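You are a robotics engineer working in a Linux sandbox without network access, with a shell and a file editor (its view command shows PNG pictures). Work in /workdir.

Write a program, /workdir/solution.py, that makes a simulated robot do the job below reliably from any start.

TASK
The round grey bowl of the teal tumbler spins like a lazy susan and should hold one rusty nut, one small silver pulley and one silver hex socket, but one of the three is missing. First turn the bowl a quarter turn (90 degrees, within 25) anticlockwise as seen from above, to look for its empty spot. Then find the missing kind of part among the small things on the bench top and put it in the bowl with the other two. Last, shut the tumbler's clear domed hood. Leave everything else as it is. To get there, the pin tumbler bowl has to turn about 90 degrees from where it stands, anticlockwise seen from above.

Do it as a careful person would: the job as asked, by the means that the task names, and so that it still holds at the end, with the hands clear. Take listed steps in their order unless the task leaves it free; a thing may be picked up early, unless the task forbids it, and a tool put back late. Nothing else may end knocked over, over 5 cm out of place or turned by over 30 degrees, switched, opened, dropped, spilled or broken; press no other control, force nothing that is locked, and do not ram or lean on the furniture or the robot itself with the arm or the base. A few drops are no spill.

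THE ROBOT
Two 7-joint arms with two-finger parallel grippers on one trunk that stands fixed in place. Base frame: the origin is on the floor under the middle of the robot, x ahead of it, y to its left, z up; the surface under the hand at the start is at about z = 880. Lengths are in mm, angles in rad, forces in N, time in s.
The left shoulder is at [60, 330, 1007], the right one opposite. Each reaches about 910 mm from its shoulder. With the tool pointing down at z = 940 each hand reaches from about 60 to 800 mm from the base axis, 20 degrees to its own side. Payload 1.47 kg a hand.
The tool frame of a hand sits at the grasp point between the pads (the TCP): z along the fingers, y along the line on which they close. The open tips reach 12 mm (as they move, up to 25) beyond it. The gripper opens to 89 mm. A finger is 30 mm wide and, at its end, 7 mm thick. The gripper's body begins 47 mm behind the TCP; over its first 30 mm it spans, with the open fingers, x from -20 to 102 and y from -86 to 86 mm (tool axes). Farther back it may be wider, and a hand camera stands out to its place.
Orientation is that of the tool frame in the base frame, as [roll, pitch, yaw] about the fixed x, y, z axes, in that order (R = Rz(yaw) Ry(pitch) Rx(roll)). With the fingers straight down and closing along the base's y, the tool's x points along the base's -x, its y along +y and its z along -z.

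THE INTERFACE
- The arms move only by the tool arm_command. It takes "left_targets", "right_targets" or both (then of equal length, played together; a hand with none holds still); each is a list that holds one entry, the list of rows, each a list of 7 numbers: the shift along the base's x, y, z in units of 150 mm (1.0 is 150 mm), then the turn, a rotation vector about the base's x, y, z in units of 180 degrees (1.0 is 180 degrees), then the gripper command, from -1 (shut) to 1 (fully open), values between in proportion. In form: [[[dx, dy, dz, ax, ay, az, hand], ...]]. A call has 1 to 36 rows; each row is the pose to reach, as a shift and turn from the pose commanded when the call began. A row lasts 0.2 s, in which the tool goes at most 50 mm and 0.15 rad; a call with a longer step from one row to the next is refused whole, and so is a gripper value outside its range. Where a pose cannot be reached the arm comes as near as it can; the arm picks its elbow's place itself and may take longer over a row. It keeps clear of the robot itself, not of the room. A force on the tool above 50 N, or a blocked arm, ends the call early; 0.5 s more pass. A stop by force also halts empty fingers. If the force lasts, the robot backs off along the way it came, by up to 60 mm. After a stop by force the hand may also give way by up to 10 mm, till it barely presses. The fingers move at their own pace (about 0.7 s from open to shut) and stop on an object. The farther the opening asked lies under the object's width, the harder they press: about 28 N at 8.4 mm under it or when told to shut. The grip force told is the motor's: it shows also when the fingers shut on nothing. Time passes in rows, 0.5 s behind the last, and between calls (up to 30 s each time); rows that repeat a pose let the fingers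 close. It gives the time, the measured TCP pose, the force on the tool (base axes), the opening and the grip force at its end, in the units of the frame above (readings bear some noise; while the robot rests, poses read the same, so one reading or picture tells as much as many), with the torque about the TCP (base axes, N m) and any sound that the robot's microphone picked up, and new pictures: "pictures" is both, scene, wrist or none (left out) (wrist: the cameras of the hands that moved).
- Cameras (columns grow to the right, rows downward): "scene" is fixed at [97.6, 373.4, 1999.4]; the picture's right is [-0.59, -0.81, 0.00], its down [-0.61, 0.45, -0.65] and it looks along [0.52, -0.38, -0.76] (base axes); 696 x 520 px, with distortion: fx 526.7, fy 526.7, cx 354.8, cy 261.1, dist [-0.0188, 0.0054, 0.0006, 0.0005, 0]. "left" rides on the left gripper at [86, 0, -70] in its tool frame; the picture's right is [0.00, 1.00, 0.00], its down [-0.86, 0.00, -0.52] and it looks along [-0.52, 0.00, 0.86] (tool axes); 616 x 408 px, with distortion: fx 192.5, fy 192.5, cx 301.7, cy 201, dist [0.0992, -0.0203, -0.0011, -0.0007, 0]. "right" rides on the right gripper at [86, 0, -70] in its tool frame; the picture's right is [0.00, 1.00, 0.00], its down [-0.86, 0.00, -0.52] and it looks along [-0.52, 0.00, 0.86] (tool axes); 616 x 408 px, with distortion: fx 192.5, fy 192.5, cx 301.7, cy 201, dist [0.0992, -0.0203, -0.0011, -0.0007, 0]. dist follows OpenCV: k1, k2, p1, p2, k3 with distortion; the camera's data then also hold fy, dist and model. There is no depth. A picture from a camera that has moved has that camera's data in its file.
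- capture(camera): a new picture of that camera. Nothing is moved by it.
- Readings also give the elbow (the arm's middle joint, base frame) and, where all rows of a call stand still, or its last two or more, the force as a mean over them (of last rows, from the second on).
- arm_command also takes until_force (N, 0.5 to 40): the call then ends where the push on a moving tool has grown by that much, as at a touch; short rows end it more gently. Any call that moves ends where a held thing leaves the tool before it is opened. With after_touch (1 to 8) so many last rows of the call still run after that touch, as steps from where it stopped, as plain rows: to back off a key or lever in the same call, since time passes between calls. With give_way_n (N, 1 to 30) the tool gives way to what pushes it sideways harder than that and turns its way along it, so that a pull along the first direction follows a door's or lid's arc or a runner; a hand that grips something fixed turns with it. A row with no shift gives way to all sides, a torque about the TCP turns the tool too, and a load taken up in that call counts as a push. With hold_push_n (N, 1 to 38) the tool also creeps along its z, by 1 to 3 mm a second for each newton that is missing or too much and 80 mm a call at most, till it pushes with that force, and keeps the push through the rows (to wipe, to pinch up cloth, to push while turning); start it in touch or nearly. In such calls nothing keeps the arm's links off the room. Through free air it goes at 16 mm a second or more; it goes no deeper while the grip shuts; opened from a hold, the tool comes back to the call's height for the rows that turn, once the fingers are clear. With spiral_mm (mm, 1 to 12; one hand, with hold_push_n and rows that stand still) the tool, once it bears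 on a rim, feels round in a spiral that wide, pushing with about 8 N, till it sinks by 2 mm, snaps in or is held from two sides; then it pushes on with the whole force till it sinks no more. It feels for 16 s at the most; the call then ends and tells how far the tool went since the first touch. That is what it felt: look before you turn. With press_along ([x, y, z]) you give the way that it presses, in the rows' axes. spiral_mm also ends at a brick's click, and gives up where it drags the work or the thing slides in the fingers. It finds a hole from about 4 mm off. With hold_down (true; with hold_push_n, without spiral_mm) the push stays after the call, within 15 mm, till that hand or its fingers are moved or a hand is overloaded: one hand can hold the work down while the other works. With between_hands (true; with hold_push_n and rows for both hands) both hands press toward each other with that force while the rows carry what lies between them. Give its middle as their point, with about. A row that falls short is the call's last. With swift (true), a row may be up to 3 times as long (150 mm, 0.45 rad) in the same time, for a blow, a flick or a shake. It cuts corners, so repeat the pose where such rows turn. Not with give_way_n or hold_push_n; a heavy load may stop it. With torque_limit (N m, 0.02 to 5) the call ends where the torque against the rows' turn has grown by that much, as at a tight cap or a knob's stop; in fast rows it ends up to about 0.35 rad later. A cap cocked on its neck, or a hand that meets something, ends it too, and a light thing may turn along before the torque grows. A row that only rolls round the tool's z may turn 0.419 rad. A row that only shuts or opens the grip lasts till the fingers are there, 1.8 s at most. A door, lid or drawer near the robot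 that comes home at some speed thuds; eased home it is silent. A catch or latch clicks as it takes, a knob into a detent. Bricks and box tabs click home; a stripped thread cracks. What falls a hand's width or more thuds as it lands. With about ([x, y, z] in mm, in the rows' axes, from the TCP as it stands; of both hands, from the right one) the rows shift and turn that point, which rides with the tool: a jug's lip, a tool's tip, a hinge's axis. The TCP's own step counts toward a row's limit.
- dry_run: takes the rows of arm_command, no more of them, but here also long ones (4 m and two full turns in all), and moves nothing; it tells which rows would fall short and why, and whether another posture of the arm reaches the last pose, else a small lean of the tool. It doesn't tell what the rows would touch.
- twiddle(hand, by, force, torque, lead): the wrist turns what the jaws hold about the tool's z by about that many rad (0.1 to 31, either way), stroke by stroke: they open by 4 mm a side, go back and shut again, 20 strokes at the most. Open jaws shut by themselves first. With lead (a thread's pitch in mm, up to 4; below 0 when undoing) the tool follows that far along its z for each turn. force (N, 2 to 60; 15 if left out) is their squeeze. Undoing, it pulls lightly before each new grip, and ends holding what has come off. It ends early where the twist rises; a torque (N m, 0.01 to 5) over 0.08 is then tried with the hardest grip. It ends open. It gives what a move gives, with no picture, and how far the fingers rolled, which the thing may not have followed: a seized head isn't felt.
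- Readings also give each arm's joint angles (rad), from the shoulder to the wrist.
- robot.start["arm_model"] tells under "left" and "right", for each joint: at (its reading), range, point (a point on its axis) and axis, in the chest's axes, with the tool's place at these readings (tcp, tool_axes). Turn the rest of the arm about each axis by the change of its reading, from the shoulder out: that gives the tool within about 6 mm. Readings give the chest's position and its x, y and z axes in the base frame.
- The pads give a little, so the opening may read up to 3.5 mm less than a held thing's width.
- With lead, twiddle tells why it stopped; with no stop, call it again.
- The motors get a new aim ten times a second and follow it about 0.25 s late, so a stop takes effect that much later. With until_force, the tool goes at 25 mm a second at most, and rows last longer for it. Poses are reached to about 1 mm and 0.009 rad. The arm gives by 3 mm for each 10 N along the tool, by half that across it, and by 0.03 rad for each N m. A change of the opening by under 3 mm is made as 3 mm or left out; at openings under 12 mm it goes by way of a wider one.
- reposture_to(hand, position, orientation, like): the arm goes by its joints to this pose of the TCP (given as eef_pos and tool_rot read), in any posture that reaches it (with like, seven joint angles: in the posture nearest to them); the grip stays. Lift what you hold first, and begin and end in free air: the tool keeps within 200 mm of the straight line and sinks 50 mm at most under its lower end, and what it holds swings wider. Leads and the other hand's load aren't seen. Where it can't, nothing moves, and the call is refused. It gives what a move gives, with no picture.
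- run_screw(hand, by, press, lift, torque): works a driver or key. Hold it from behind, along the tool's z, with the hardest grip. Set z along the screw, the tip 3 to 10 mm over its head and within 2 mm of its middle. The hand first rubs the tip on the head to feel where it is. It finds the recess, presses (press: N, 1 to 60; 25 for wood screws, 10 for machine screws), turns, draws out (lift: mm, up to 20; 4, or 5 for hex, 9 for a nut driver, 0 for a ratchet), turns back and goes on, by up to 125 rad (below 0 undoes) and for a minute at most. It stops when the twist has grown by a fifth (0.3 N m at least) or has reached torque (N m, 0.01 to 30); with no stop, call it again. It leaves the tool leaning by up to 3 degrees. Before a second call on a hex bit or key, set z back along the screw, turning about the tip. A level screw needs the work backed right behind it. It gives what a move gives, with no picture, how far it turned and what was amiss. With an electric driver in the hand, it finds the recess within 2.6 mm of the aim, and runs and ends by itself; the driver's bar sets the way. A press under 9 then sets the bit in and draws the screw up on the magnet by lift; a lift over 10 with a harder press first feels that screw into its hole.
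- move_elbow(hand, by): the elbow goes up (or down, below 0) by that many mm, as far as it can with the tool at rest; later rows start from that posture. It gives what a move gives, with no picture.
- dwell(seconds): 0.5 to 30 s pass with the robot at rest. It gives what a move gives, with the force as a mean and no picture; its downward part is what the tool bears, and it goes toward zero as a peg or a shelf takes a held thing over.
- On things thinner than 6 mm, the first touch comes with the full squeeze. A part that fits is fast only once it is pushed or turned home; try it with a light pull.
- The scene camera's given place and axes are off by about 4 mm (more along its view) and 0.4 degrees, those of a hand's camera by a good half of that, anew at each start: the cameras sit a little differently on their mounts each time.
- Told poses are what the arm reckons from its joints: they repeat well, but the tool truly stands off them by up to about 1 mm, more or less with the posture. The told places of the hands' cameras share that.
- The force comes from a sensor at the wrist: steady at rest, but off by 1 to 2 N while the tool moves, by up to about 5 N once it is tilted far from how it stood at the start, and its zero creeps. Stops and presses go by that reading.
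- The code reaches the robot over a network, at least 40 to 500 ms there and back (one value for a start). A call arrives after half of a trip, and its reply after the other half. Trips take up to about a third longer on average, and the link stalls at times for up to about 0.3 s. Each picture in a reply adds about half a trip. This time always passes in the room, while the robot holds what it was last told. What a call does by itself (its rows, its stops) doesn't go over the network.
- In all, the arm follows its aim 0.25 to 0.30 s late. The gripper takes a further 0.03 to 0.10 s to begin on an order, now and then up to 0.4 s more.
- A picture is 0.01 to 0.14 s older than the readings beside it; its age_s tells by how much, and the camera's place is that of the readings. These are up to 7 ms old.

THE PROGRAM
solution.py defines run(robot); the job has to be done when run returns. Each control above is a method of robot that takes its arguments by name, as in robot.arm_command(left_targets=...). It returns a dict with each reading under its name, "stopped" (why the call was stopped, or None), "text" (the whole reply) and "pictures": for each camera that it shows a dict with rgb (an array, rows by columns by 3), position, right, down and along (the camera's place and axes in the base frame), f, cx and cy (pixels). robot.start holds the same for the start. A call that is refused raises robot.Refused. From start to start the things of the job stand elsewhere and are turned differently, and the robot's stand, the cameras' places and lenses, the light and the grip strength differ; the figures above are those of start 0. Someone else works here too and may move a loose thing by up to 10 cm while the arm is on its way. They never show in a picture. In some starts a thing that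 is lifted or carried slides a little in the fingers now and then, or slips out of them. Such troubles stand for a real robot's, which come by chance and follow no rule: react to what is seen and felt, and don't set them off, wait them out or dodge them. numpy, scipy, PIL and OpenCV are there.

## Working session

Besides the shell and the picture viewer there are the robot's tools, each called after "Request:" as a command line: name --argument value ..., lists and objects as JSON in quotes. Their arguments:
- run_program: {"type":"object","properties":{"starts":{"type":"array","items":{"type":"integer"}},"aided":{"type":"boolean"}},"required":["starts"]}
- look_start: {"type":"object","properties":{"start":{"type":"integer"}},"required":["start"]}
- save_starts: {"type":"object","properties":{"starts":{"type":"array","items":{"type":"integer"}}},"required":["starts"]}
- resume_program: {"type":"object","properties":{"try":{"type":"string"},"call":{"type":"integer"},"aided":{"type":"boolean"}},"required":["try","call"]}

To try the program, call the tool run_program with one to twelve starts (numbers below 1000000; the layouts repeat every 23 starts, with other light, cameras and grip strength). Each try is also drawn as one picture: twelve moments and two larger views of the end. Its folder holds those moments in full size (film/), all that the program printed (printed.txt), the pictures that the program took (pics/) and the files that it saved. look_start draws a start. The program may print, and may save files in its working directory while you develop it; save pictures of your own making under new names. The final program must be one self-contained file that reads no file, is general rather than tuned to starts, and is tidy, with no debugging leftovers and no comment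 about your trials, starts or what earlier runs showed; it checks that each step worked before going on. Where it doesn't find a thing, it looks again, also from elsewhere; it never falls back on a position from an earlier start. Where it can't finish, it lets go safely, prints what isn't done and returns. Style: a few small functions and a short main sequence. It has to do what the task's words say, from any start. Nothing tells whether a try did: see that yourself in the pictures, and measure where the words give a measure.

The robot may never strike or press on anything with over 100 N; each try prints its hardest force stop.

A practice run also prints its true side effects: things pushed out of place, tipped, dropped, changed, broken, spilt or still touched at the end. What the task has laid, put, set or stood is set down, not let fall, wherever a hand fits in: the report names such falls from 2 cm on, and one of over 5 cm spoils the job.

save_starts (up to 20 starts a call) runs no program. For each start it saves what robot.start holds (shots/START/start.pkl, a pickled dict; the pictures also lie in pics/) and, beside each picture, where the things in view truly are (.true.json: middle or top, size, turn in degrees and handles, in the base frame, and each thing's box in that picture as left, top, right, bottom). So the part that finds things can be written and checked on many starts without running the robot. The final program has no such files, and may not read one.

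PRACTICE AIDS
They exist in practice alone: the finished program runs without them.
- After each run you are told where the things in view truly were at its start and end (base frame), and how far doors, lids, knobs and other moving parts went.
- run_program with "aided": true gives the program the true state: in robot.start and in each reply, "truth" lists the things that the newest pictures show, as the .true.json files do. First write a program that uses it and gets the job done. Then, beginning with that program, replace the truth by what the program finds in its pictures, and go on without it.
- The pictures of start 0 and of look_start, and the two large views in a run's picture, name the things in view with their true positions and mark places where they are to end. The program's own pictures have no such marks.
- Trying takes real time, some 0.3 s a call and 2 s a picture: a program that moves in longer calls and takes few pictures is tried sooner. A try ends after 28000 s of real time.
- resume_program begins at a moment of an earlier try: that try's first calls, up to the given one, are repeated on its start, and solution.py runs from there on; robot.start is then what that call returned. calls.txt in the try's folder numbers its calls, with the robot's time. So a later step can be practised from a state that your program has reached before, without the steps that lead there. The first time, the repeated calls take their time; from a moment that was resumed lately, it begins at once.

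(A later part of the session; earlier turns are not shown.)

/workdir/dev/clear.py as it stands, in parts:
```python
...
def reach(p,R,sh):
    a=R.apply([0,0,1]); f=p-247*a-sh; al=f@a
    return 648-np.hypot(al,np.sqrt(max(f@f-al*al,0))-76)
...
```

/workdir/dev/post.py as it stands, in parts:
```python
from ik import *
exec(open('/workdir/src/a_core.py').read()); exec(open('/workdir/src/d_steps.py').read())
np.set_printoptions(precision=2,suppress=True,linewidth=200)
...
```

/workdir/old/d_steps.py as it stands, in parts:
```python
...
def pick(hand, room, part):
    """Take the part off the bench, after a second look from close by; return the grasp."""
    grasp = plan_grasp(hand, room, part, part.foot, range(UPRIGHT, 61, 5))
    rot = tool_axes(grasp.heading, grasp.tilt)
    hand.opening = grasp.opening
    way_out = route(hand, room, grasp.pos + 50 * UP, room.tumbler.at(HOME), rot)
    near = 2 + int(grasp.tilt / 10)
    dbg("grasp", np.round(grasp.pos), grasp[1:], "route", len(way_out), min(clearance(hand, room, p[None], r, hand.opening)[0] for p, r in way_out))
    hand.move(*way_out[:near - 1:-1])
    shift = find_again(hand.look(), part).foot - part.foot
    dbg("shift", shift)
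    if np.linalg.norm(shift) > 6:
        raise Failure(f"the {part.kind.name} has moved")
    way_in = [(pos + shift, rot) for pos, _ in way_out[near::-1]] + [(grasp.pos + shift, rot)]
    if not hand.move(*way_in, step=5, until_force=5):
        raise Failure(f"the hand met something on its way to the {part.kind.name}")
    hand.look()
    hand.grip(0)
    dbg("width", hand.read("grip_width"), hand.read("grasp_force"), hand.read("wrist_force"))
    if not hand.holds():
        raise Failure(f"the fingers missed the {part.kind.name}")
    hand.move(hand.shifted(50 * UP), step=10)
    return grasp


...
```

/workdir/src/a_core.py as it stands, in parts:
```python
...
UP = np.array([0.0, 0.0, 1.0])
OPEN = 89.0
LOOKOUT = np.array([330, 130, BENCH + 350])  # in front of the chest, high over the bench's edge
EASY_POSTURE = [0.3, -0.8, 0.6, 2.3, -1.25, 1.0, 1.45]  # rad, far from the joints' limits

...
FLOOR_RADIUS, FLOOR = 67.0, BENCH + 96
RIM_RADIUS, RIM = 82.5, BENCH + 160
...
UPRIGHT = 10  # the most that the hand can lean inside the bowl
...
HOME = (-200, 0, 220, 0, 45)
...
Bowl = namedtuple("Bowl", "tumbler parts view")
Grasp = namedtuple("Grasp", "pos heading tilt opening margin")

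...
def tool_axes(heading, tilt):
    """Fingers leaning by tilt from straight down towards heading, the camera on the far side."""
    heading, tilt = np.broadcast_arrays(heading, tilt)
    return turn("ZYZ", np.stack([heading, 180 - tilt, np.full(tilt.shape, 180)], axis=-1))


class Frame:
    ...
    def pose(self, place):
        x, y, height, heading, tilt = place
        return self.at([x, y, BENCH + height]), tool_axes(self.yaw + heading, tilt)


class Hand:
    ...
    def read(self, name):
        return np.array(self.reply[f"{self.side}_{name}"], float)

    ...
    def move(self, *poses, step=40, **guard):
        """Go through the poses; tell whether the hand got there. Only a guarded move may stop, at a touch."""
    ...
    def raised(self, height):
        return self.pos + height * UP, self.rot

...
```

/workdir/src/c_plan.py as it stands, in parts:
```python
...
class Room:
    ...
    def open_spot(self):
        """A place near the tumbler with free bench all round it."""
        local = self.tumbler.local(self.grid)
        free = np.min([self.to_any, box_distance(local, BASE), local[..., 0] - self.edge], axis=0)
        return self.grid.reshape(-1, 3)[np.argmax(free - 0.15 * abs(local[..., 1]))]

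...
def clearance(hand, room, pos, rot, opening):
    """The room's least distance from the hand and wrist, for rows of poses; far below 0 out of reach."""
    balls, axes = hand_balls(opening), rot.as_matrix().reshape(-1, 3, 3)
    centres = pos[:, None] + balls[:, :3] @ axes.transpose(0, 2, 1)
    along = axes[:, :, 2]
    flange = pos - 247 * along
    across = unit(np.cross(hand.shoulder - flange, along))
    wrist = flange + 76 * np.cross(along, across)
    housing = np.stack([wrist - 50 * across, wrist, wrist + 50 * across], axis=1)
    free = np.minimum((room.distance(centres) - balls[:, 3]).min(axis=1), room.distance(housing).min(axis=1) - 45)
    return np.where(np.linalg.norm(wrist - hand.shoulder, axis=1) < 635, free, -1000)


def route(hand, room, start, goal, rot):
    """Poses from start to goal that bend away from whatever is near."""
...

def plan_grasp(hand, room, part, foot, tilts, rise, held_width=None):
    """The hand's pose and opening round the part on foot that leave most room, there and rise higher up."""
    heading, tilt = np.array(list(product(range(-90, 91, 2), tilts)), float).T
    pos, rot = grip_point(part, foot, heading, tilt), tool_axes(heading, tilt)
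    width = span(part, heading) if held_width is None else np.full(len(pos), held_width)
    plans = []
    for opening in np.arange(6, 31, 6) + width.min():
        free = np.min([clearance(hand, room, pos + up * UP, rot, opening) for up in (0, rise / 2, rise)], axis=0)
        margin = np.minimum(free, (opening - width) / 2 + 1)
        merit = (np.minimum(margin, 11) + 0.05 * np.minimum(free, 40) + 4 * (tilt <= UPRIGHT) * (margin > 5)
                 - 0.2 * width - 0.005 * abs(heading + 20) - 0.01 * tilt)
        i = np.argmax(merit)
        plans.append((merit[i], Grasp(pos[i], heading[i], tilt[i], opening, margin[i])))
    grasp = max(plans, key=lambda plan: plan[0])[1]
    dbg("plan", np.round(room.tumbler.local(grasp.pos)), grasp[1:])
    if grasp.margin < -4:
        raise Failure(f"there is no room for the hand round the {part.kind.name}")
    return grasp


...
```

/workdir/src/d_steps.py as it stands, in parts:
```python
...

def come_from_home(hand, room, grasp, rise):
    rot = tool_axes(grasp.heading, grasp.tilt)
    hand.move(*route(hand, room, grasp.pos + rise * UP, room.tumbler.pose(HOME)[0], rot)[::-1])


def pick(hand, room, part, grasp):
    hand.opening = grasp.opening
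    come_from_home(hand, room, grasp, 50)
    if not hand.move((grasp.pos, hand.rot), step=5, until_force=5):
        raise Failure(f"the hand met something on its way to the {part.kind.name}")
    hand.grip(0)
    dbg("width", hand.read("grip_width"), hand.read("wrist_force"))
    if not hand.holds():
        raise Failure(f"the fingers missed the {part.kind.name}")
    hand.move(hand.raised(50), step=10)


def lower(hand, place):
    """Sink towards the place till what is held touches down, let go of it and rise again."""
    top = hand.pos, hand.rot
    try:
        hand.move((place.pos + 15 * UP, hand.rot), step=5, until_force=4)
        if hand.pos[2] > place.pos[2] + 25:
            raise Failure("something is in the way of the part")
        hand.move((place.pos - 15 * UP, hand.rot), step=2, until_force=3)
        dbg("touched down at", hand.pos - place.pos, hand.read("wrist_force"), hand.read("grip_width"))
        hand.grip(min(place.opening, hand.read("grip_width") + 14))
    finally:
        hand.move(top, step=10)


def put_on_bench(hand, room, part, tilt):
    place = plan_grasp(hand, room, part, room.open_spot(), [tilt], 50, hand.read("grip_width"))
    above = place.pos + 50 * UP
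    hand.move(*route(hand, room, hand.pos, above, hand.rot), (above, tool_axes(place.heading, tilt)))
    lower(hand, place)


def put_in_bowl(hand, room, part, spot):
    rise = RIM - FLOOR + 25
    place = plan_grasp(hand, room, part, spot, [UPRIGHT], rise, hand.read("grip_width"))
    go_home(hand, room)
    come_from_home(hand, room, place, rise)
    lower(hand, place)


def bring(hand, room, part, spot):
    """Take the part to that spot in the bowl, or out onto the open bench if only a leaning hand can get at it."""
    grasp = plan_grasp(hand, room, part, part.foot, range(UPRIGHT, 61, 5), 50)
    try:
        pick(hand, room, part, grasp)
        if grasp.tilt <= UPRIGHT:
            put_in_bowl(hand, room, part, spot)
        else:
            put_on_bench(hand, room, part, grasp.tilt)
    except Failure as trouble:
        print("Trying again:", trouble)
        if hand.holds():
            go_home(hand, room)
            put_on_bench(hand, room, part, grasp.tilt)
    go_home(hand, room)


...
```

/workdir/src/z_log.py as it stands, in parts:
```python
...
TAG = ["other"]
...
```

```bash
cd /workdir && python - <<'E'
import re
p='src/c_plan.py'; s=open(p).read()
s=s.replace('''    """The room's least distance from the hand and wrist, for rows of poses; far below 0 out of reach."""''','''    """For rows of poses, the least distance of the hand and wrist from the room and from the end of their reach."""''')
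s=s.replace('''    return np.where(np.linalg.norm(wrist - hand.shoulder, axis=1) < 635, free, -1000)''','''    return np.minimum(free, WRIST_REACH - np.linalg.norm(wrist - hand.shoulder, axis=1))''')
s=s.replace('''def plan_grasp(hand, room, part, foot, tilts, rise, held_width=None):
    """The hand's pose and opening round the part on foot that leave most room, there and rise higher up."""''','''def plan_grasp(hand, room, part, foot, tilts, lift=50 * UP, held_width=None):
    """The hand's pose and opening round the part on foot that leave most room, there and along the lift."""''')
s=s.replace('''pos + up * UP, rot, opening) for up in (0, rise / 2, rise)]''','''pos + share * lift, rot, opening) for share in (0, 0.5, 1)]''')
s=s.replace('''Grasp(pos[i], heading[i], tilt[i], opening, margin[i])''','''Grasp(pos[i], pos[i] + lift, heading[i], tilt[i], opening, margin[i])''')
s=s.replace("grasp[1:])","grasp[2:])")
open(p,'w').write(s)
p='src/a_core.py'; s=open(p).read()
s=s.replace('''OPEN = 89.0
''','''OPEN = 89.0
WRIST_REACH = 645  # from the shoulder
''')
s=s.replace('"pos heading tilt opening margin"','"pos above heading tilt opening margin"')
open(p,'w').write(s)
p='src/d_steps.py'; s=open(p).read()
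s=s.replace('''def come_from_home(hand, room, grasp, rise):
    rot = tool_axes(grasp.heading, grasp.tilt)
    hand.move(*route(hand, room, grasp.pos + rise * UP, room.tumbler.pose(HOME)[0], rot)[::-1])''','''def come_from_home(hand, room, grasp):
    rot = tool_axes(grasp.heading, grasp.tilt)
    hand.move(*route(hand, room, grasp.above, room.tumbler.pose(HOME)[0], rot)[::-1])''')
s=s.replace("come_from_home(hand, room, grasp, 50)","come_from_home(hand, room, grasp)")
s=s.replace("hand.move(hand.raised(50), step=10)","hand.move((grasp.above, hand.rot), step=10)")
s=s.replace('''    top = hand.pos, hand.rot
    try:''','''    try:''')
s=s.replace("hand.move(top, step=10)","hand.move(hand.raised(15), (place.above, hand.rot), step=10)")
s=s.replace('''room.open_spot(), [tilt], 50, hand.read("grip_width"))
    above = place.pos + 50 * UP
    hand.move(*route(hand, room, hand.pos, above, hand.rot), (above, tool_axes(place.heading, tilt)))''','''room.open_spot(), [tilt], held_width=hand.read("grip_width"))
    hand.move(*route(hand, room, hand.pos, place.above, hand.rot), (place.above, tool_axes(place.heading, tilt)))''')
s=s.replace('''    rise = RIM - FLOOR + 25
    place = plan_grasp(hand, room, part, spot, [UPRIGHT], rise, hand.read("grip_width"))''','''    lift = room.tumbler.axes @ [-20, 0, RIM - FLOOR + 22]
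    place = plan_grasp(hand, room, part, spot, [UPRIGHT], lift, hand.read("grip_width"))''')
s=s.replace("come_from_home(hand, room, place, rise)","come_from_home(hand, room, place)")
s=s.replace("range(UPRIGHT, 61, 5), 50)","range(UPRIGHT, 61, 5))")
open(p,'w').write(s)
E
cat > dev/build.sh <<'E'
#!/bin/bash
cd /workdir/src
case $1 in
 log) cat a_core.py b_see.py c_plan.py d_steps.py z_log.py;;
 final) cat a_core.py b_see.py c_plan.py d_steps.py | grep -v -E '^\s*(dbg\(|TAG\[0\] =)';;
esac > ../solution.py
python -m py_compile ../solution.py
E
bash dev/build.sh log; grep -n "rise" solution.py
```

```text
428:    """Among the small things that rise from the open bench, the one most like the kind; None if there are none."""
726:    """Sink towards the place till what is held touches down, let go of it and rise again."""
```

Request:
run_program --starts '[135,115,120,104,107,108,114,111]'

```text
start 135: the program ran to its end; ended at 320 s after 202 calls; force stops 0; side effects: none; picture: runs/012_start135/film.png
truly, at the start (base frame, mm): pin tumbler bowl middle [714.0, 80.0, 988.0], turned to -0.0 degrees (shut 0.0, open 360.0); sixteen millimeter hex socket middle [792.0, -105.0, 897.0], turned -153.0 degrees; pin tumbler bowl floor top [714.0, 80.0, 976.0], turned -90.0 degrees; pin tumbler hood middle [816.0, 80.0, 1227.0], turned to 110.0 degrees (shut 0.0, open 110.0); powder coat oven door middle [585.0, 520.0, 1068.0], turned to -0.0 degrees (shut 0.0, open 85.0); settled yellow quart paint can middle [475.0, -500.0, 941.0], turned -90.0 degrees; paint shaker lid middle [709.0, -300.0, 1124.0], turned to -0.0 degrees (shut 0.0, open 110.0); powder coat oven timer dial middle [581.0, 398.0, 924.0], turned to 0.0 degrees (shut 0.0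, open 120.0); paint shaker timer dial middle [591.0, -382.0, 924.0], turned to 0.0 degrees (shut 0.0, open 120.0); paint shaker start button middle [596.0, -220.0, 905.0], slid to -0.0 (shut 0.0, open 3.0); powder coat oven heat dial middle [581.0, 520.0, 924.0], turned to 0.0 degrees (shut 0.0, open 120.0); lead screw coupler middle [608.0, 250.0, 892.0], turned 90.0 degrees
truly, at the end (base frame, mm): pin tumbler bowl middle [714.0, 80.0, 988.0], turned to 89.4 degrees (shut 0.0, open 360.0); sixteen millimeter hex socket middle [691.0, 91.0, 993.0], turned -156.0 degrees; pin tumbler hood middle [702.0, 80.0, 1054.0], turned to -0.0 degrees (shut 0.0, open 110.0); belt pulley middle [714.0, 50.0, 984.0], turned 179.0 degrees; pin tumbler timer dial middle [601.0, 18.0, 924.0], turned to 0.0 degrees (shut 0.0, open 120.0); settled yellow quart paint can middle [475.0, -500.0, 941.0], turned -90.0 degrees; pin tumbler start button middle [606.0, 140.0, 905.0], slid to -0.0 (shut 0.0, open 3.0)
truly, parts that move: pin tumbler bowl turns from 0 (shut) to 360 (open) degrees: -0 at the start, -0 to 89.6 on the way, 89.4 at the end; pin tumbler hood turns from 0 (shut) to 110 (open) degrees: 110 at the start, -0 to 110 on the way, -0 at the end; powder coat oven door turns from 0 (shut) to 85 (open) degrees: -0 at the start, -0 to -0 on the way, -0 at the end; paint shaker lid turns from 0 (shut) to 110 (open) degrees: -0 at the start, -0 to -0 on the way, -0 at the end; powder coat oven timer dial turns from 0 (shut) to 120 (open) degrees: 0 at the start, 0 to 0 on the way, 0 at the end; paint shaker timer dial turns from 0 (shut) to 120 (open) degrees: 0 at the start, 0 to 0 on the way, 0 at the end; paint shaker start button slides from 0 (shut) to 3 (open) mm: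 -0 at the start, -0 to -0 on the way, -0 at the end; powder coat oven heat dial turns from 0 (shut) to 120 (open) degrees: 0 at the start, 0 to 0 on the way, 0 at the end

start 115: the program ran to its end; ended at 692 s after 529 calls; force stops 0; side effects: none; picture: runs/012_start115/film.png
truly, at the start (base frame, mm): pin tumbler bowl middle [614.0, 130.0, 988.0], turned to -0.0 degrees (shut 0.0, open 360.0); sixteen millimeter hex socket middle [581.0, -27.0, 897.0], turned -98.0 degrees; pin tumbler bowl floor top [614.0, 130.0, 976.0], turned -90.0 degrees; pin tumbler hood middle [716.0, 130.0, 1227.0], turned to 110.0 degrees (shut 0.0, open 110.0); paint shaker lid middle [609.0, -250.0, 1124.0], turned to -0.0 degrees (shut 0.0, open 110.0); settled yellow quart paint can middle [375.0, -450.0, 941.0], turned -90.0 degrees; powder coat oven door middle [485.0, 570.0, 1068.0], turned to -0.0 degrees (shut 0.0, open 85.0); paint shaker timer dial middle [491.0, -332.0, 924.0], turned to 0.0 degrees (shut 0.0, open 120.0); powder coat oven timer dial middle [481.0, 448.0, 924.0], turned to 0.0 degrees (shut 0.0, open 120.0); paint shaker cradle middle [614.0, -250.0, 998.0], slid to -0.0 (shut -30.0, open 30.0); lead screw coupler middle [508.0, 300.0, 892.0], turned 90.0 degrees; pin tumbler start button middle [506.0, 190.0, 905.0], slid to -0.0 (shut 0.0, open 3.0); paint shaker start button middle [496.0, -170.0, 905.0], slid to -0.0 (shut 0.0, open 3.0); belt pulley middle [584.0, 130.0, 984.0], turned 90.0 degrees; powder coat oven heat dial middle [481.0, 570.0, 924.0], turned to 0.0 degrees (shut 0.0, open 120.0); paint shaker middle [620.0, -250.0, 1000.0], turned -90.0 degrees
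truly, at the end (base frame, mm): pin tumbler bowl middle [614.0, 130.0, 988.0], turned to 90.5 degrees (shut 0.0, open 360.0); sixteen millimeter hex socket middle [591.0, 140.0, 993.0], turned -50.0 degrees; pin tumbler bowl floor top [614.0, 130.0, 976.0], turned 1.0 degrees; pin tumbler hood middle [602.0, 130.0, 1054.0], turned to -0.0 degrees (shut 0.0, open 110.0); settled yellow quart paint can middle [375.0, -450.0, 941.0], turned -90.0 degrees; belt pulley middle [614.0, 100.0, 984.0], turned -179.0 degrees; frothy silicone cup middle [365.0, -730.0, 920.0], turned 90.0 degrees; pin tumbler timer dial middle [501.0, 68.0, 924.0], turned to 0.0 degrees (shut 0.0, open 120.0); pin tumbler start button middle [506.0, 190.0, 905.0], slid to -0.0 (shut 0.0, open 3.0)
truly, parts that move: pin tumbler bowl turns from 0 (shut) to 360 (open) degrees: -0 at the start, -0 to 90.5 on the way, 90.5 at the end; pin tumbler hood turns from 0 (shut) to 110 (open) degrees: 110 at the start, -0 to 110 on the way, -0 at the end; paint shaker lid turns from 0 (shut) to 110 (open) degrees: -0 at the start, -0 to -0 on the way, -0 at the end; powder coat oven door turns from 0 (shut) to 85 (open) degrees: -0 at the start, -0 to -0 on the way, -0 at the end; paint shaker timer dial turns from 0 (shut) to 120 (open) degrees: 0 at the start, 0 to 0 on the way, 0 at the end; powder coat oven timer dial turns from 0 (shut) to 120 (open) degrees: 0 at the start, 0 to 0 on the way, 0 at the end; paint shaker cradle slides from -30 (shut) to 30 (open) mm: -0 at the start, -0 to -0 on the way, -0 at the end; pin tumbler start button slides from 0 (shut) to 3 (open) mm: -0 at the start, -0 to -0 on the way, -0 at the end
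Trying again: the fingers missed the hex socket
Trying again: stopped in row 6 (left hand): the held thing left the tool; the commanded pose is now the measured one
Trying again: stopped in row 8 (left hand): the held thing left the tool; the commanded pose is now the measured one
Trying again: stopped in row 5 (left hand): the held thing left the tool; the commanded pose is now the measured one
Trying again: stopped in row 6 (left hand): the held thing left the tool; the commanded pose is now the measured one

start 120: the program ran to its end; ended at 254 s after 158 calls; force stops 0; side effects: none; picture: runs/012_start120/film.png
truly, at the start (base frame, mm): pin tumbler bowl middle [614.0, 80.0, 988.0], turned to -0.0 degrees (shut 0.0, open 360.0); sixteen millimeter hex socket middle [610.0, -86.0, 897.0], turned -57.0 degrees; pin tumbler bowl floor top [614.0, 80.0, 976.0], turned -90.0 degrees; pin tumbler hood middle [716.0, 80.0, 1227.0], turned to 110.0 degrees (shut 0.0, open 110.0); powder coat oven door middle [485.0, 520.0, 1068.0], turned to -0.0 degrees (shut 0.0, open 85.0); paint shaker lid middle [609.0, -300.0, 1124.0], turned to -0.0 degrees (shut 0.0, open 110.0); settled yellow quart paint can middle [375.0, -500.0, 941.0], turned -90.0 degrees; powder coat oven timer dial middle [481.0, 398.0, 924.0], turned to 0.0 degrees (shut 0.0, open 120.0); paint shaker timer dial middle [491.0, -382.0, 924.0], turned to 0.0 degrees (shut 0.0, open 120.0); paint shaker cradle middle [614.0, -300.0, 998.0], slid to -0.0 (shut -30.0, open 30.0); paint shaker start button middle [496.0, -220.0, 905.0], slid to -0.0 (shut 0.0, open 3.0); lead screw coupler middle [508.0, 250.0, 892.0], turned 90.0 degrees; powder coat oven heat dial middle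 [481.0, 520.0, 924.0], turned to 0.0 degrees (shut 0.0, open 120.0); paint shaker middle [620.0, -300.0, 1000.0], turned -90.0 degrees; pin tumbler start button middle [506.0, 140.0, 905.0], slid to -0.0 (shut 0.0, open 3.0); belt pulley middle [584.0, 80.0, 984.0], turned 90.0 degrees
truly, at the end (base frame, mm): pin tumbler bowl middle [614.0, 80.0, 988.0], turned to 90.2 degrees (shut 0.0, open 360.0); sixteen millimeter hex socket middle [594.0, 85.0, 993.0], turned -112.0 degrees; pin tumbler bowl floor top [614.0, 80.0, 976.0], turned 0.0 degrees; pin tumbler hood middle [603.0, 80.0, 1054.0], turned to -0.0 degrees (shut 0.0, open 110.0); settled yellow quart paint can middle [375.0, -500.0, 941.0], turned -90.0 degrees; belt pulley middle [614.0, 50.0, 984.0], turned -180.0 degrees; pin tumbler timer dial middle [501.0, 18.0, 924.0], turned to 0.0 degrees (shut 0.0, open 120.0); frothy silicone cup middle [365.0, -780.0, 920.0], turned 90.0 degrees; pin tumbler start button middle [506.0, 140.0, 905.0], slid to -0.0 (shut 0.0, open 3.0)
truly, parts that move: pin tumbler bowl turns from 0 (shut) to 360 (open) degrees: -0 at the start, -1.8 to 90.2 on the way, 90.2 at the end; pin tumbler hood turns from 0 (shut) to 110 (open) degrees: 110 at the start, -0 to 110 on the way, -0 at the end; powder coat oven door turns from 0 (shut) to 85 (open) degrees: -0 at the start, -0 to -0 on the way, -0 at the end; paint shaker lid turns from 0 (shut) to 110 (open) degrees: -0 at the start, -0 to -0 on the way, -0 at the end; powder coat oven timer dial turns from 0 (shut) to 120 (open) degrees: 0 at the start, 0 to 0 on the way, 0 at the end; paint shaker timer dial turns from 0 (shut) to 120 (open) degrees: 0 at the start, 0 to 0 on the way, 0 at the end; paint shaker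 cradle slides from -30 (shut) to 30 (open) mm: -0 at the start, -0 to -0 on the way, -0 at the end; paint shaker start button slides from 0 (shut) to 3 (open) mm: -0 at the start, -0 to -0 on the way, -0 at the end

start 104: the program ran to its end; ended at 475 s after 267 calls; force stops 0; side effects: none; picture: runs/012_start104/film.png
truly, at the start (base frame, mm): pin tumbler bowl middle [664.0, 80.0, 988.0], turned to -0.0 degrees (shut 0.0, open 360.0); sixteen millimeter hex socket middle [554.0, -119.0, 897.0], turned 165.0 degrees; pin tumbler bowl floor top [664.0, 80.0, 976.0], turned -90.0 degrees; pin tumbler hood middle [766.0, 80.0, 1227.0], turned to 110.0 degrees (shut 0.0, open 110.0); powder coat oven door middle [535.0, 520.0, 1068.0], turned to -0.0 degrees (shut 0.0, open 85.0); settled yellow quart paint can middle [425.0, -500.0, 941.0], turned -90.0 degrees; paint shaker lid middle [659.0, -300.0, 1124.0], turned to -0.0 degrees (shut 0.0, open 110.0); powder coat oven timer dial middle [531.0, 398.0, 924.0], turned to 0.0 degrees (shut 0.0, open 120.0); paint shaker timer dial middle [541.0, -382.0, 924.0], turned to 0.0 degrees (shut 0.0, open 120.0); paint shaker start button middle [546.0, -220.0, 905.0], slid to -0.0 (shut 0.0, open 3.0); paint shaker cradle middle [664.0, -300.0, 998.0], slid to -0.0 (shut -30.0, open 30.0); powder coat oven heat dial middle [531.0, 520.0, 924.0], turned to 0.0 degrees (shut 0.0, open 120.0); lead screw coupler middle [558.0, 250.0, 892.0], turned 90.0 degrees; pin tumbler start button middle [556.0, 140.0, 905.0], slid to -0.0 (shut 0.0, open 3.0); paint shaker middle [670.0, -300.0, 1000.0], turned -90.0 degrees
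truly, at the end (base frame, mm): pin tumbler bowl middle [664.0, 80.0, 988.0], turned to 89.6 degrees (shut 0.0, open 360.0); sixteen millimeter hex socket middle [643.0, 91.0, 993.0], turned 158.0 degrees; pin tumbler bowl floor top [664.0, 80.0, 976.0], turned 0.0 degrees; pin tumbler hood middle [652.0, 80.0, 1054.0], turned to -0.0 degrees (shut 0.0, open 110.0); settled yellow quart paint can middle [425.0, -500.0, 941.0], turned -90.0 degrees; belt pulley middle [664.0, 50.0, 984.0], turned 180.0 degrees; pin tumbler timer dial middle [551.0, 18.0, 924.0], turned to 0.0 degrees (shut 0.0, open 120.0); pin tumbler start button middle [556.0, 140.0, 905.0], slid to -0.0 (shut 0.0, open 3.0)
truly, parts that move: pin tumbler bowl turns from 0 (shut) to 360 (open) degrees: -0 at the start, -0 to 90.1 on the way, 89.6 at the end; pin tumbler hood turns from 0 (shut) to 110 (open) degrees: 110 at the start, -0 to 110 on the way, -0 at the end; powder coat oven door turns from 0 (shut) to 85 (open) degrees: -0 at the start, -0 to -0 on the way, -0 at the end; paint shaker lid turns from 0 (shut) to 110 (open) degrees: -0 at the start, -0 to -0 on the way, -0 at the end; powder coat oven timer dial turns from 0 (shut) to 120 (open) degrees: 0 at the start, 0 to 0 on the way, 0 at the end; paint shaker timer dial turns from 0 (shut) to 120 (open) degrees: 0 at the start, 0 to 0 on the way, 0 at the end; paint shaker start button slides from 0 (shut) to 3 (open) mm: -0 at the start, -0 to -0 on the way, -0 at the end; paint shaker cradle slides from -30 (shut) to 30 (open) mm: -0 at the start, -0 to -0 on the way, -0 at the end
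Trying again: the fingers missed the hex socket

start 107: the program ran to its end; ended at 350 s after 213 calls; force stops 0; side effects: none; picture: runs/012_start107/film.png
truly, at the start (base frame, mm): pin tumbler bowl middle [614.0, 130.0, 988.0], turned to -0.0 degrees (shut 0.0, open 360.0); sixteen millimeter hex socket middle [540.0, -59.0, 897.0], turned 105.0 degrees; pin tumbler bowl floor top [614.0, 130.0, 976.0], turned -90.0 degrees; pin tumbler hood middle [716.0, 130.0, 1227.0], turned to 110.0 degrees (shut 0.0, open 110.0); paint shaker lid middle [609.0, -250.0, 1124.0], turned to -0.0 degrees (shut 0.0, open 110.0); settled yellow quart paint can middle [375.0, -450.0, 941.0], turned -90.0 degrees; powder coat oven door middle [485.0, 570.0, 1068.0], turned to -0.0 degrees (shut 0.0, open 85.0); paint shaker timer dial middle [491.0, -332.0, 924.0], turned to 0.0 degrees (shut 0.0, open 120.0); powder coat oven timer dial middle [481.0, 448.0, 924.0], turned to 0.0 degrees (shut 0.0, open 120.0); paint shaker cradle middle [614.0, -250.0, 998.0], slid to -0.0 (shut -30.0, open 30.0); lead screw coupler middle [508.0, 300.0, 892.0], turned 90.0 degrees; pin tumbler start button middle [506.0, 190.0, 905.0], slid to -0.0 (shut 0.0, open 3.0); paint shaker start button middle [496.0, -170.0, 905.0], slid to -0.0 (shut 0.0, open 3.0); belt pulley middle [584.0, 130.0, 984.0], turned 90.0 degrees; powder coat oven heat dial middle [481.0, 570.0, 924.0], turned to 0.0 degrees (shut 0.0, open 120.0); paint shaker middle [620.0, -250.0, 1000.0], turned -90.0 degrees
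truly, at the end (base frame, mm): pin tumbler bowl middle [614.0, 130.0, 988.0], turned to 87.2 degrees (shut 0.0, open 360.0); sixteen millimeter hex socket middle [590.0, 140.0, 993.0], turned 54.0 degrees; pin tumbler bowl floor top [614.0, 130.0, 976.0], turned -3.0 degrees; pin tumbler hood middle [602.0, 130.0, 1054.0], turned to -0.0 degrees (shut 0.0, open 110.0); settled yellow quart paint can middle [375.0, -450.0, 941.0], turned -90.0 degrees; belt pulley middle [613.0, 100.0, 984.0], turned 177.0 degrees; frothy silicone cup middle [365.0, -730.0, 920.0], turned 90.0 degrees; pin tumbler timer dial middle [501.0, 68.0, 924.0], turned to 0.0 degrees (shut 0.0, open 120.0); pin tumbler start button middle [506.0, 190.0, 905.0], slid to -0.0 (shut 0.0, open 3.0)
truly, parts that move: pin tumbler bowl turns from 0 (shut) to 360 (open) degrees: -0 at the start, -0.8 to 87.2 on the way, 87.2 at the end; pin tumbler hood turns from 0 (shut) to 110 (open) degrees: 110 at the start, -0 to 110 on the way, -0 at the end; paint shaker lid turns from 0 (shut) to 110 (open) degrees: -0 at the start, -0 to -0 on the way, -0 at the end; powder coat oven door turns from 0 (shut) to 85 (open) degrees: -0 at the start, -0 to -0 on the way, -0 at the end; paint shaker timer dial turns from 0 (shut) to 120 (open) degrees: 0 at the start, 0 to 0 on the way, 0 at the end; powder coat oven timer dial turns from 0 (shut) to 120 (open) degrees: 0 at the start, 0 to 0 on the way, 0 at the end; paint shaker cradle slides from -30 (shut) to 30 (open) mm: -0 at the start, -0 to -0 on the way, -0 at the end; pin tumbler start button slides from 0 (shut) to 3 (open) mm: -0 at the start, -0 to -0 on the way, -0 at the end
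Trying again: stopped in row 7 (left hand): the held thing left the tool; the commanded pose is now the measured one

start 108: the program ran to its end; ended at 417 s after 282 calls; force stops 0; side effects: none; picture: runs/012_start108/film.png
truly, at the start (base frame, mm): pin tumbler bowl middle [614.0, 130.0, 988.0], turned to -0.0 degrees (shut 0.0, open 360.0); sixteen millimeter hex socket middle [503.0, -53.0, 897.0], turned 52.0 degrees; pin tumbler bowl floor top [614.0, 130.0, 976.0], turned -90.0 degrees; pin tumbler hood middle [716.0, 130.0, 1227.0], turned to 110.0 degrees (shut 0.0, open 110.0); paint shaker lid middle [609.0, -250.0, 1124.0], turned to -0.0 degrees (shut 0.0, open 110.0); settled yellow quart paint can middle [375.0, -450.0, 941.0], turned -90.0 degrees; powder coat oven door middle [485.0, 570.0, 1068.0], turned to -0.0 degrees (shut 0.0, open 85.0); paint shaker timer dial middle [491.0, -332.0, 924.0], turned to 0.0 degrees (shut 0.0, open 120.0); powder coat oven timer dial middle [481.0, 448.0, 924.0], turned to 0.0 degrees (shut 0.0, open 120.0); paint shaker cradle middle [614.0, -250.0, 998.0], slid to -0.0 (shut -30.0, open 30.0); lead screw coupler middle [508.0, 300.0, 892.0], turned 90.0 degrees; pin tumbler start button middle [506.0, 190.0, 905.0], slid to -0.0 (shut 0.0, open 3.0); paint shaker start button middle [496.0, -170.0, 905.0], slid to -0.0 (shut 0.0, open 3.0); belt pulley middle [584.0, 130.0, 984.0], turned 90.0 degrees; powder coat oven heat dial middle [481.0, 570.0, 924.0], turned to 0.0 degrees (shut 0.0, open 120.0); paint shaker middle [620.0, -250.0, 1000.0], turned -90.0 degrees
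truly, at the end (base frame, mm): pin tumbler bowl middle [614.0, 130.0, 988.0], turned to 86.9 degrees (shut 0.0, open 360.0); sixteen millimeter hex socket middle [588.0, 132.0, 989.0], turned 66.0 degrees; pin tumbler hood middle [603.0, 130.0, 1054.0], turned to -0.0 degrees (shut 0.0, open 110.0); settled yellow quart paint can middle [375.0, -450.0, 941.0], turned -90.0 degrees; belt pulley middle [612.0, 100.0, 984.0], turned 177.0 degrees; frothy silicone cup middle [365.0, -730.0, 920.0], turned 90.0 degrees; pin tumbler timer dial middle [501.0, 68.0, 924.0], turned to 0.0 degrees (shut 0.0, open 120.0); pin tumbler start button middle [506.0, 190.0, 905.0], slid to -0.0 (shut 0.0, open 3.0)
truly, parts that move: pin tumbler bowl turns from 0 (shut) to 360 (open) degrees: -0 at the start, -1.5 to 86.9 on the way, 86.9 at the end; pin tumbler hood turns from 0 (shut) to 110 (open) degrees: 110 at the start, -0 to 110 on the way, -0 at the end; paint shaker lid turns from 0 (shut) to 110 (open) degrees: -0 at the start, -0 to -0 on the way, -0 at the end; powder coat oven door turns from 0 (shut) to 85 (open) degrees: -0 at the start, -0 to -0 on the way, -0 at the end; paint shaker timer dial turns from 0 (shut) to 120 (open) degrees: 0 at the start, 0 to 0 on the way, 0 at the end; powder coat oven timer dial turns from 0 (shut) to 120 (open) degrees: 0 at the start, 0 to 0 on the way, 0 at the end; paint shaker cradle slides from -30 (shut) to 30 (open) mm: -0 at the start, -0 to -0 on the way, -0 at the end; pin tumbler start button slides from 0 (shut) to 3 (open) mm: -0 at the start, -0 to -0 on the way, -0 at the end
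Trying again: stopped in row 8 (left hand): the held thing left the tool; the commanded pose is now the measured one

start 114: the program ran to its end; ended at 384 s after 258 calls; force stops 0; side effects: none; picture: runs/012_start114/film.png
truly, at the start (base frame, mm): pin tumbler bowl middle [664.0, 30.0, 988.0], turned to -0.0 degrees (shut 0.0, open 360.0); sixteen millimeter hex socket middle [573.0, -179.0, 897.0], turned -177.0 degrees; pin tumbler bowl floor top [664.0, 30.0, 976.0], turned -90.0 degrees; pin tumbler hood middle [766.0, 30.0, 1227.0], turned to 110.0 degrees (shut 0.0, open 110.0); powder coat oven door middle [535.0, 470.0, 1068.0], turned to -0.0 degrees (shut 0.0, open 85.0); paint shaker lid middle [659.0, -350.0, 1124.0], turned to -0.0 degrees (shut 0.0, open 110.0); powder coat oven timer dial middle [531.0, 348.0, 924.0], turned to 0.0 degrees (shut 0.0, open 120.0); settled yellow quart paint can middle [425.0, -550.0, 941.0], turned -90.0 degrees; paint shaker timer dial middle [541.0, -432.0, 924.0], turned to 0.0 degrees (shut 0.0, open 120.0); powder coat oven heat dial middle [531.0, 470.0, 924.0], turned to 0.0 degrees (shut 0.0, open 120.0); paint shaker start button middle [546.0, -270.0, 905.0], slid to -0.0 (shut 0.0, open 3.0); paint shaker cradle middle [664.0, -350.0, 998.0], slid to -0.0 (shut -30.0, open 30.0); lead screw coupler middle [558.0, 200.0, 892.0], turned 90.0 degrees; paint shaker middle [670.0, -350.0, 1000.0], turned -90.0 degrees
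truly, at the end (base frame, mm): pin tumbler bowl middle [664.0, 30.0, 988.0], turned to 90.7 degrees (shut 0.0, open 360.0); sixteen millimeter hex socket middle [644.0, 40.0, 993.0], turned -107.0 degrees; pin tumbler bowl floor top [664.0, 30.0, 976.0], turned 1.0 degrees; pin tumbler hood middle [652.0, 30.0, 1054.0], turned to -0.0 degrees (shut 0.0, open 110.0); settled yellow quart paint can middle [425.0, -550.0, 941.0], turned -90.0 degrees; belt pulley middle [664.0, 0.0, 984.0], turned -179.0 degrees; pin tumbler timer dial middle [551.0, -32.0, 924.0], turned to 0.0 degrees (shut 0.0, open 120.0); pin tumbler start button middle [556.0, 90.0, 905.0], slid to -0.0 (shut 0.0, open 3.0)
truly, parts that move: pin tumbler bowl turns from 0 (shut) to 360 (open) degrees: -0 at the start, -0 to 90.8 on the way, 90.7 at the end; pin tumbler hood turns from 0 (shut) to 110 (open) degrees: 110 at the start, 0 to 110 on the way, -0 at the end; powder coat oven door turns from 0 (shut) to 85 (open) degrees: -0 at the start, -0 to -0 on the way, -0 at the end; paint shaker lid turns from 0 (shut) to 110 (open) degrees: -0 at the start, -0 to -0 on the way, -0 at the end; powder coat oven timer dial turns from 0 (shut) to 120 (open) degrees: 0 at the start, 0 to 0 on the way, 0 at the end; paint shaker timer dial turns from 0 (shut) to 120 (open) degrees: 0 at the start, 0 to 0 on the way, 0 at the end; powder coat oven heat dial turns from 0 (shut) to 120 (open) degrees: 0 at the start, 0 to 0 on the way, 0 at the end; paint shaker start button slides from 0 (shut) to 3 (open) mm: -0 at the start, -0 to -0 on the way, -0 at the end
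Trying again: the fingers missed the hex socket

start 111: the program ran to its end; ended at 239 s after 161 calls; force stops 0; side effects: none; picture: runs/012_start111/film.png
truly, at the start (base frame, mm): pin tumbler bowl middle [614.0, 130.0, 988.0], turned to -0.0 degrees (shut 0.0, open 360.0); sixteen millimeter hex socket middle [334.0, -239.0, 897.0], turned -69.0 degrees; pin tumbler bowl floor top [614.0, 130.0, 976.0], turned -90.0 degrees; pin tumbler hood middle [716.0, 130.0, 1227.0], turned to 110.0 degrees (shut 0.0, open 110.0); paint shaker lid middle [609.0, -250.0, 1124.0], turned to -0.0 degrees (shut 0.0, open 110.0); settled yellow quart paint can middle [375.0, -450.0, 941.0], turned -90.0 degrees; powder coat oven door middle [485.0, 570.0, 1068.0], turned to -0.0 degrees (shut 0.0, open 85.0); paint shaker timer dial middle [491.0, -332.0, 924.0], turned to 0.0 degrees (shut 0.0, open 120.0); powder coat oven timer dial middle [481.0, 448.0, 924.0], turned to 0.0 degrees (shut 0.0, open 120.0); paint shaker cradle middle [614.0, -250.0, 998.0], slid to -0.0 (shut -30.0, open 30.0); lead screw coupler middle [508.0, 300.0, 892.0], turned 90.0 degrees; pin tumbler start button middle [506.0, 190.0, 905.0], slid to -0.0 (shut 0.0, open 3.0); paint shaker start button middle [496.0, -170.0, 905.0], slid to -0.0 (shut 0.0, open 3.0); belt pulley middle [584.0, 130.0, 984.0], turned 90.0 degrees; powder coat oven heat dial middle [481.0, 570.0, 924.0], turned to 0.0 degrees (shut 0.0, open 120.0); paint shaker middle [620.0, -250.0, 1000.0], turned -90.0 degrees
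truly, at the end (base frame, mm): pin tumbler bowl middle [614.0, 130.0, 988.0], turned to 87.3 degrees (shut 0.0, open 360.0); sixteen millimeter hex socket middle [591.0, 139.0, 993.0], turned -73.0 degrees; pin tumbler bowl floor top [614.0, 130.0, 976.0], turned -3.0 degrees; pin tumbler hood middle [602.0, 130.0, 1054.0], turned to -0.0 degrees (shut 0.0, open 110.0); settled yellow quart paint can middle [375.0, -450.0, 941.0], turned -90.0 degrees; frothy silicone cup middle [365.0, -730.0, 920.0], turned 90.0 degrees; belt pulley middle [613.0, 100.0, 984.0], turned 177.0 degrees; pin tumbler timer dial middle [501.0, 68.0, 924.0], turned to 0.0 degrees (shut 0.0, open 120.0); pin tumbler start button middle [506.0, 190.0, 905.0], slid to -0.0 (shut 0.0, open 3.0)
truly, parts that move: pin tumbler bowl turns from 0 (shut) to 360 (open) degrees: -0 at the start, -1.1 to 87.3 on the way, 87.3 at the end; pin tumbler hood turns from 0 (shut) to 110 (open) degrees: 110 at the start, -0 to 110 on the way, -0 at the end; paint shaker lid turns from 0 (shut) to 110 (open) degrees: -0 at the start, -0 to -0 on the way, -0 at the end; powder coat oven door turns from 0 (shut) to 85 (open) degrees: -0 at the start, -0 to -0 on the way, -0 at the end; paint shaker timer dial turns from 0 (shut) to 120 (open) degrees: 0 at the start, 0 to 0 on the way, 0 at the end; powder coat oven timer dial turns from 0 (shut) to 120 (open) degrees: 0 at the start, 0 to 0 on the way, 0 at the end; paint shaker cradle slides from -30 (shut) to 30 (open) mm: -0 at the start, -0 to -0 on the way, -0 at the end; pin tumbler start button slides from 0 (shut) to 3 (open) mm: -0 at the start, -0 to -0 on the way, -0 at the end
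```

```bash
cd /workdir; for s in 115 104 114 108 107; do echo == $s; grep -v -E "^(bowl|rim|left|tab|swung|hood|home|rough)" runs/012_start$s/notes.txt | cut -c1-170; done
```

```text
== 115
parts 0.89 [ -31. -157.] None 0.47 [-103.  262.] 160 0.44 [-130.  348.] 80
plan [ -43. -162.  914.] (24.0, 60.0, 37.0, 5.0)
width 24.7 [-0.3 -0.9  1.3]
plan [-225.  -84.  914.] (0.0, 60.0, 48.7, 13.0)
   [ 94 stopped: stopped in row 11 (left hand): the force on the tool changed [-0.5, -0.5, 1.4] ]
touched down at [ 0.  -0.1 -0.4] [-0.5 -0.5  1.4] 24.7
gain 14.2
parts 0.97 [-212.  -84.] None 0.49 [-132.  352.] 80 0.48 [-96. 260.] 0
plan [-214.  -83.  916.] (-30.0, 10.0, 49.0, 13.0)
width 0.0 [0.1 0.2 0.3]
PRINT Trying again: the fingers missed the hex socket
gain 13.1
parts 0.97 [-223. -173.] None 0.49 [-132.  352.] 80 0.44 [-91. 261.] 0
plan [-226. -172.  916.] (-12.0, 10.0, 49.0, 13.0)
width 24.7 [ 0.1 -0.3  0.9]
   [ 197 stopped: stopped in row 6 (left hand): the held thing left the tool;  [0.0, -0.3, 0.9] ]
PRINT Trying again: stopped in row 6 (left hand): the held thing left the tool; the commanded pose is now the measured one
gain 17.2
parts 0.78 [-252. -187.] 30 0.49 [-133.  351.] 90 0.43 [-105.  263.] 160
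plan [-254. -188.  910.] (30.0, 10.0, 49.0, 13.0)
width 24.7 [-0.4  0.   0.8]
plan [ -23.   10. 1006.] (-24.0, 10.0, 36.7, 6.4)
   [ 249 ['heard: thud'] ]
   [ 249 stopped: stopped in row 8 (left hand): the held thing left the tool;  [-0.2, 0.1, 0.5] ]
PRINT Trying again: stopped in row 8 (left hand): the held thing left the tool; the commanded pose is now the measured one
gain 15.8
parts 0.80 [-206.  -73.] 40 0.49 [-132.  352.] 80 0.47 [-95. 259.] 0
plan [-208.  -75.  910.] (40.0, 10.0, 49.0, 13.0)
width 24.7 [ 0.  -0.6  0.5]
plan [ -23.   10. 1006.] (-24.0, 10.0, 36.7, 6.4)
   [ 301 stopped: stopped in row 5 (left hand): the held thing left the tool;  [-0.1, -0.3, 0.2] ]
PRINT Trying again: stopped in row 5 (left hand): the held thing left the tool; the commanded pose is now the measured one
gain 7.1
parts 0.96 [-148.  -23.] None 0.47 [-103.  261.] 160 0.45 [-105.  263.] 160
plan [-150.  -21.  916.] (-36.0, 10.0, 43.0, 7.6)
width 25.1 [-0.3 -0.2  0.7]
   [ 352 stopped: stopped in row 6 (left hand): the held thing left the tool;  [0.0, 0.1, 0.2] ]
PRINT Trying again: stopped in row 6 (left hand): the held thing left the tool; the commanded pose is now the measured one
gain 5.3
parts 0.97 [-148.  -21.] None 0.50 [-133.  352.] 90 0.44 [-100.  261.] 170
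plan [-154.  -18.  917.] (-28.0, 25.0, 49.0, 13.0)
width 25.1 [-0.2  0.2  0.9]
plan [-218.  -84.  917.] (-20.0, 25.0, 49.1, 13.0)
   [ 406 stopped: stopped in row 11 (left hand): the force on the tool changed [0.1, 0.1, 1.3] ]
touched down at [-0.3 -0.1  0.1] [0.1 0.1 1.3] 25.1
gain 5.7
parts 0.97 [-210.  -85.] None 0.50 [-132.  352.] 80 0.45 [-100.  262.] 170
plan [-212.  -84.  916.] (-32.0, 10.0, 49.0, 13.0)
width 25.1 [0.4 0.1 0.6]
plan [ -23.   10. 1012.] (-24.0, 10.0, 43.1, 9.6)
   [ 463 stopped: stopped in row 11 (left hand): the force on the tool changed [0.0, 0.1, 1.3] ]
touched down at [ 0.2 -0.6 -0. ] [0.  0.1 1.3] 25.1
gain 53.6
   [ 518 stopped: stopped in row 17 (left hand): the force on the tool changed [-1.6, -0.4, 3.1] ]
== 104
parts 0.87 [-107. -200.] None 0.45 [-93. 259.] 0 0.42 [-115.  288.] 80
plan [-113. -198.  917.] (-18.0, 25.0, 49.0, 13.0)
width 25.4 [0.6 0.1 1.1]
plan [-218.  -84.  917.] (-20.0, 25.0, 49.4, 13.0)
   [ 91 stopped: stopped in row 11 (left hand): the force on the tool changed [0.6, 0.0, 1.0] ]
touched down at [-0.1 -0.2  0.5] [0.6 0.  1. ] 25.4
gain 7.8
parts 0.96 [-213.  -83.] None 0.47 [-96. 260.] 0 0.46 [-133.  353.] 90
plan [-215.  -82.  916.] (-30.0, 10.0, 49.0, 13.0)
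width 0.0 [ 0.2 -0.5  0.7]
PRINT Trying again: the fingers missed the hex socket
gain 9.4
parts 0.83 [-281. -110.] None 0.47 [-93. 258.] 0 0.45 [-133.  352.] 90
plan [-283. -109.  916.] (-20.0, 10.0, 49.0, 13.0)
width 25.4 [ 0.3 -0.3  1.1]
plan [ -23.   10. 1012.] (-24.0, 10.0, 43.4, 9.6)
   [ 194 stopped: stopped in row 11 (left hand): the force on the tool changed [0.2, -0.3, 1.2] ]
touched down at [-0.3  0.   0.5] [ 0.2 -0.3  1.2] 25.4
gain 48.6
   [ 214 stopped: stopped in row 10 (left hand): the force on the tool changed [2.5, 0.8, 0.8] ]
   [ 257 stopped: stopped in row 17 (left hand): the force on the tool changed [0.5, -2.4, 1.0] ]
== 114
parts 0.92 [ -88. -210.] None 0.44 [-102.  262.] 170 0.33 [-114.  168.] 80
plan [ -97. -201.  914.] (-46.0, 60.0, 43.0, 8.6)
width 25.2 [-0.5 -0.2 -0.9]
plan [-225.  -86.  914.] (0.0, 60.0, 49.2, 13.0)
   [ 89 stopped: stopped in row 11 (left hand): the force on the tool changed [-0.6, -0.4, -0.7] ]
touched down at [ 0.  -0.3 -0.7] [-0.6 -0.4 -0.7] 25.2
gain 9.9
parts 0.95 [-210.  -85.] None 0.46 [-131.  353.] 90 0.46 [-93. 260.] 0
plan [-212.  -84.  916.] (-32.0, 10.0, 49.0, 13.0)
width 0.0 [ 0.1 -0.2 -0.7]
PRINT Trying again: the fingers missed the hex socket
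gain 11.6
parts 0.96 [-169.  -18.] None 0.43 [-92. 260.] 0 0.33 [-115.  168.] 80
plan [-171.  -16.  916.] (-42.0, 10.0, 49.0, 13.0)
width 25.2 [ 0.4 -0.5 -0.4]
plan [ -23.   10. 1012.] (-24.0, 10.0, 43.2, 9.7)
   [ 196 stopped: stopped in row 11 (left hand): the force on the tool changed [0.1, -0.1, -0.2] ]
touched down at [ 0.3 -0.6  0.7] [ 0.1 -0.1 -0.2] 25.2
gain 55.2
   [ 247 stopped: stopped in row 17 (left hand): the force on the tool changed [1.6, -3.7, -1.2] ]
== 108
parts 0.95 [-107. -184.] None 0.95 [-107. -184.] None 0.95 [-107. -184.] None
plan [-117. -183.  917.] (-4.0, 40.0, 49.0, 13.0)
width 24.8 [ 0.4 -0.3 -1.2]
plan [-223.  -85.  917.] (-20.0, 40.0, 48.8, 13.0)
   [ 94 stopped: stopped in row 9 (left hand): the force on the tool changed  [0.0, -0.4, -0.9] ]
touched down at [ 0.6 -0.1  3.2] [ 0.  -0.4 -0.9] 24.8
gain 10.0
parts 0.95 [-212.  -89.] None 0.47 [-132.  349.] 90 0.47 [-101.  258.] 170
plan [-214.  -88.  916.] (-30.0, 10.0, 49.0, 13.0)
width 25.2 [ 0.1  0.  -0.1]
plan [ -23.   10. 1012.] (-24.0, 10.0, 43.2, 9.7)
   [ 148 ['heard: thud'] ]
   [ 148 stopped: stopped in row 8 (left hand): the held thing left the tool;  [-0.5, -0.1, -0.7] ]
PRINT Trying again: stopped in row 8 (left hand): the held thing left the tool; the commanded pose is now the measured one
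gain 5.3
parts 0.79 [-202.  -52.] 90 0.48 [-133.  349.] 80 0.46 [-101.  257.] 170
plan [-202.  -49.  910.] (-86.0, 10.0, 49.0, 10.9)
width 25.2 [-0.2  0.1  0. ]
plan [ -23.   10. 1006.] (-24.0, 10.0, 37.2, 6.4)
   [ 203 stopped: stopped in row 11 (left hand): the force on the tool changed [-0.3, -0.3, 0.2] ]
touched down at [-0.2 -0.2 -0.5] [-0.3 -0.3  0.2] 25.2
gain 68.0
   [ 225 stopped: stopped in row 9 (left hand): the force on the tool changed  [1.1, -1.4, -2.8] ]
   [ 271 stopped: stopped in row 18 (left hand): the force on the tool changed [1.2, -0.8, -1.0] ]
== 107
parts 0.93 [ -71. -189.] None 0.93 [ -71. -189.] None 0.48 [-131.  351.] 90
plan [ -84. -188.  914.] (-6.0, 60.0, 43.0, 8.9)
width 25.3 [0.8 0.  0.6]
plan [-225.  -84.  914.] (0.0, 60.0, 49.3, 13.0)
   [ 92 stopped: stopped in row 7 (left hand): the held thing left the tool;  [0.6, 0.3, 1.2] ]
PRINT Trying again: stopped in row 7 (left hand): the held thing left the tool; the commanded pose is now the measured one
gain 7.4
parts 0.93 [-126. -148.] None 0.46 [-132.  350.] 80 0.46 [-94. 258.] 0
plan [-128. -149.  916.] (22.0, 10.0, 55.0, 16.0)
width 24.9 [ 0.3 -0.3  0.5]
plan [ -23.   10. 1012.] (-24.0, 10.0, 42.9, 9.7)
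   [ 147 stopped: stopped in row 9 (left hand): the force on the tool changed  [-0.1, 0.4, 1.5] ]
touched down at [ 0.2 -0.1  2.9] [-0.1  0.4  1.5] 24.9
gain 50.0
   [ 202 stopped: stopped in row 17 (left hand): the force on the tool changed [0.8, -1.0, 2.0] ]
```

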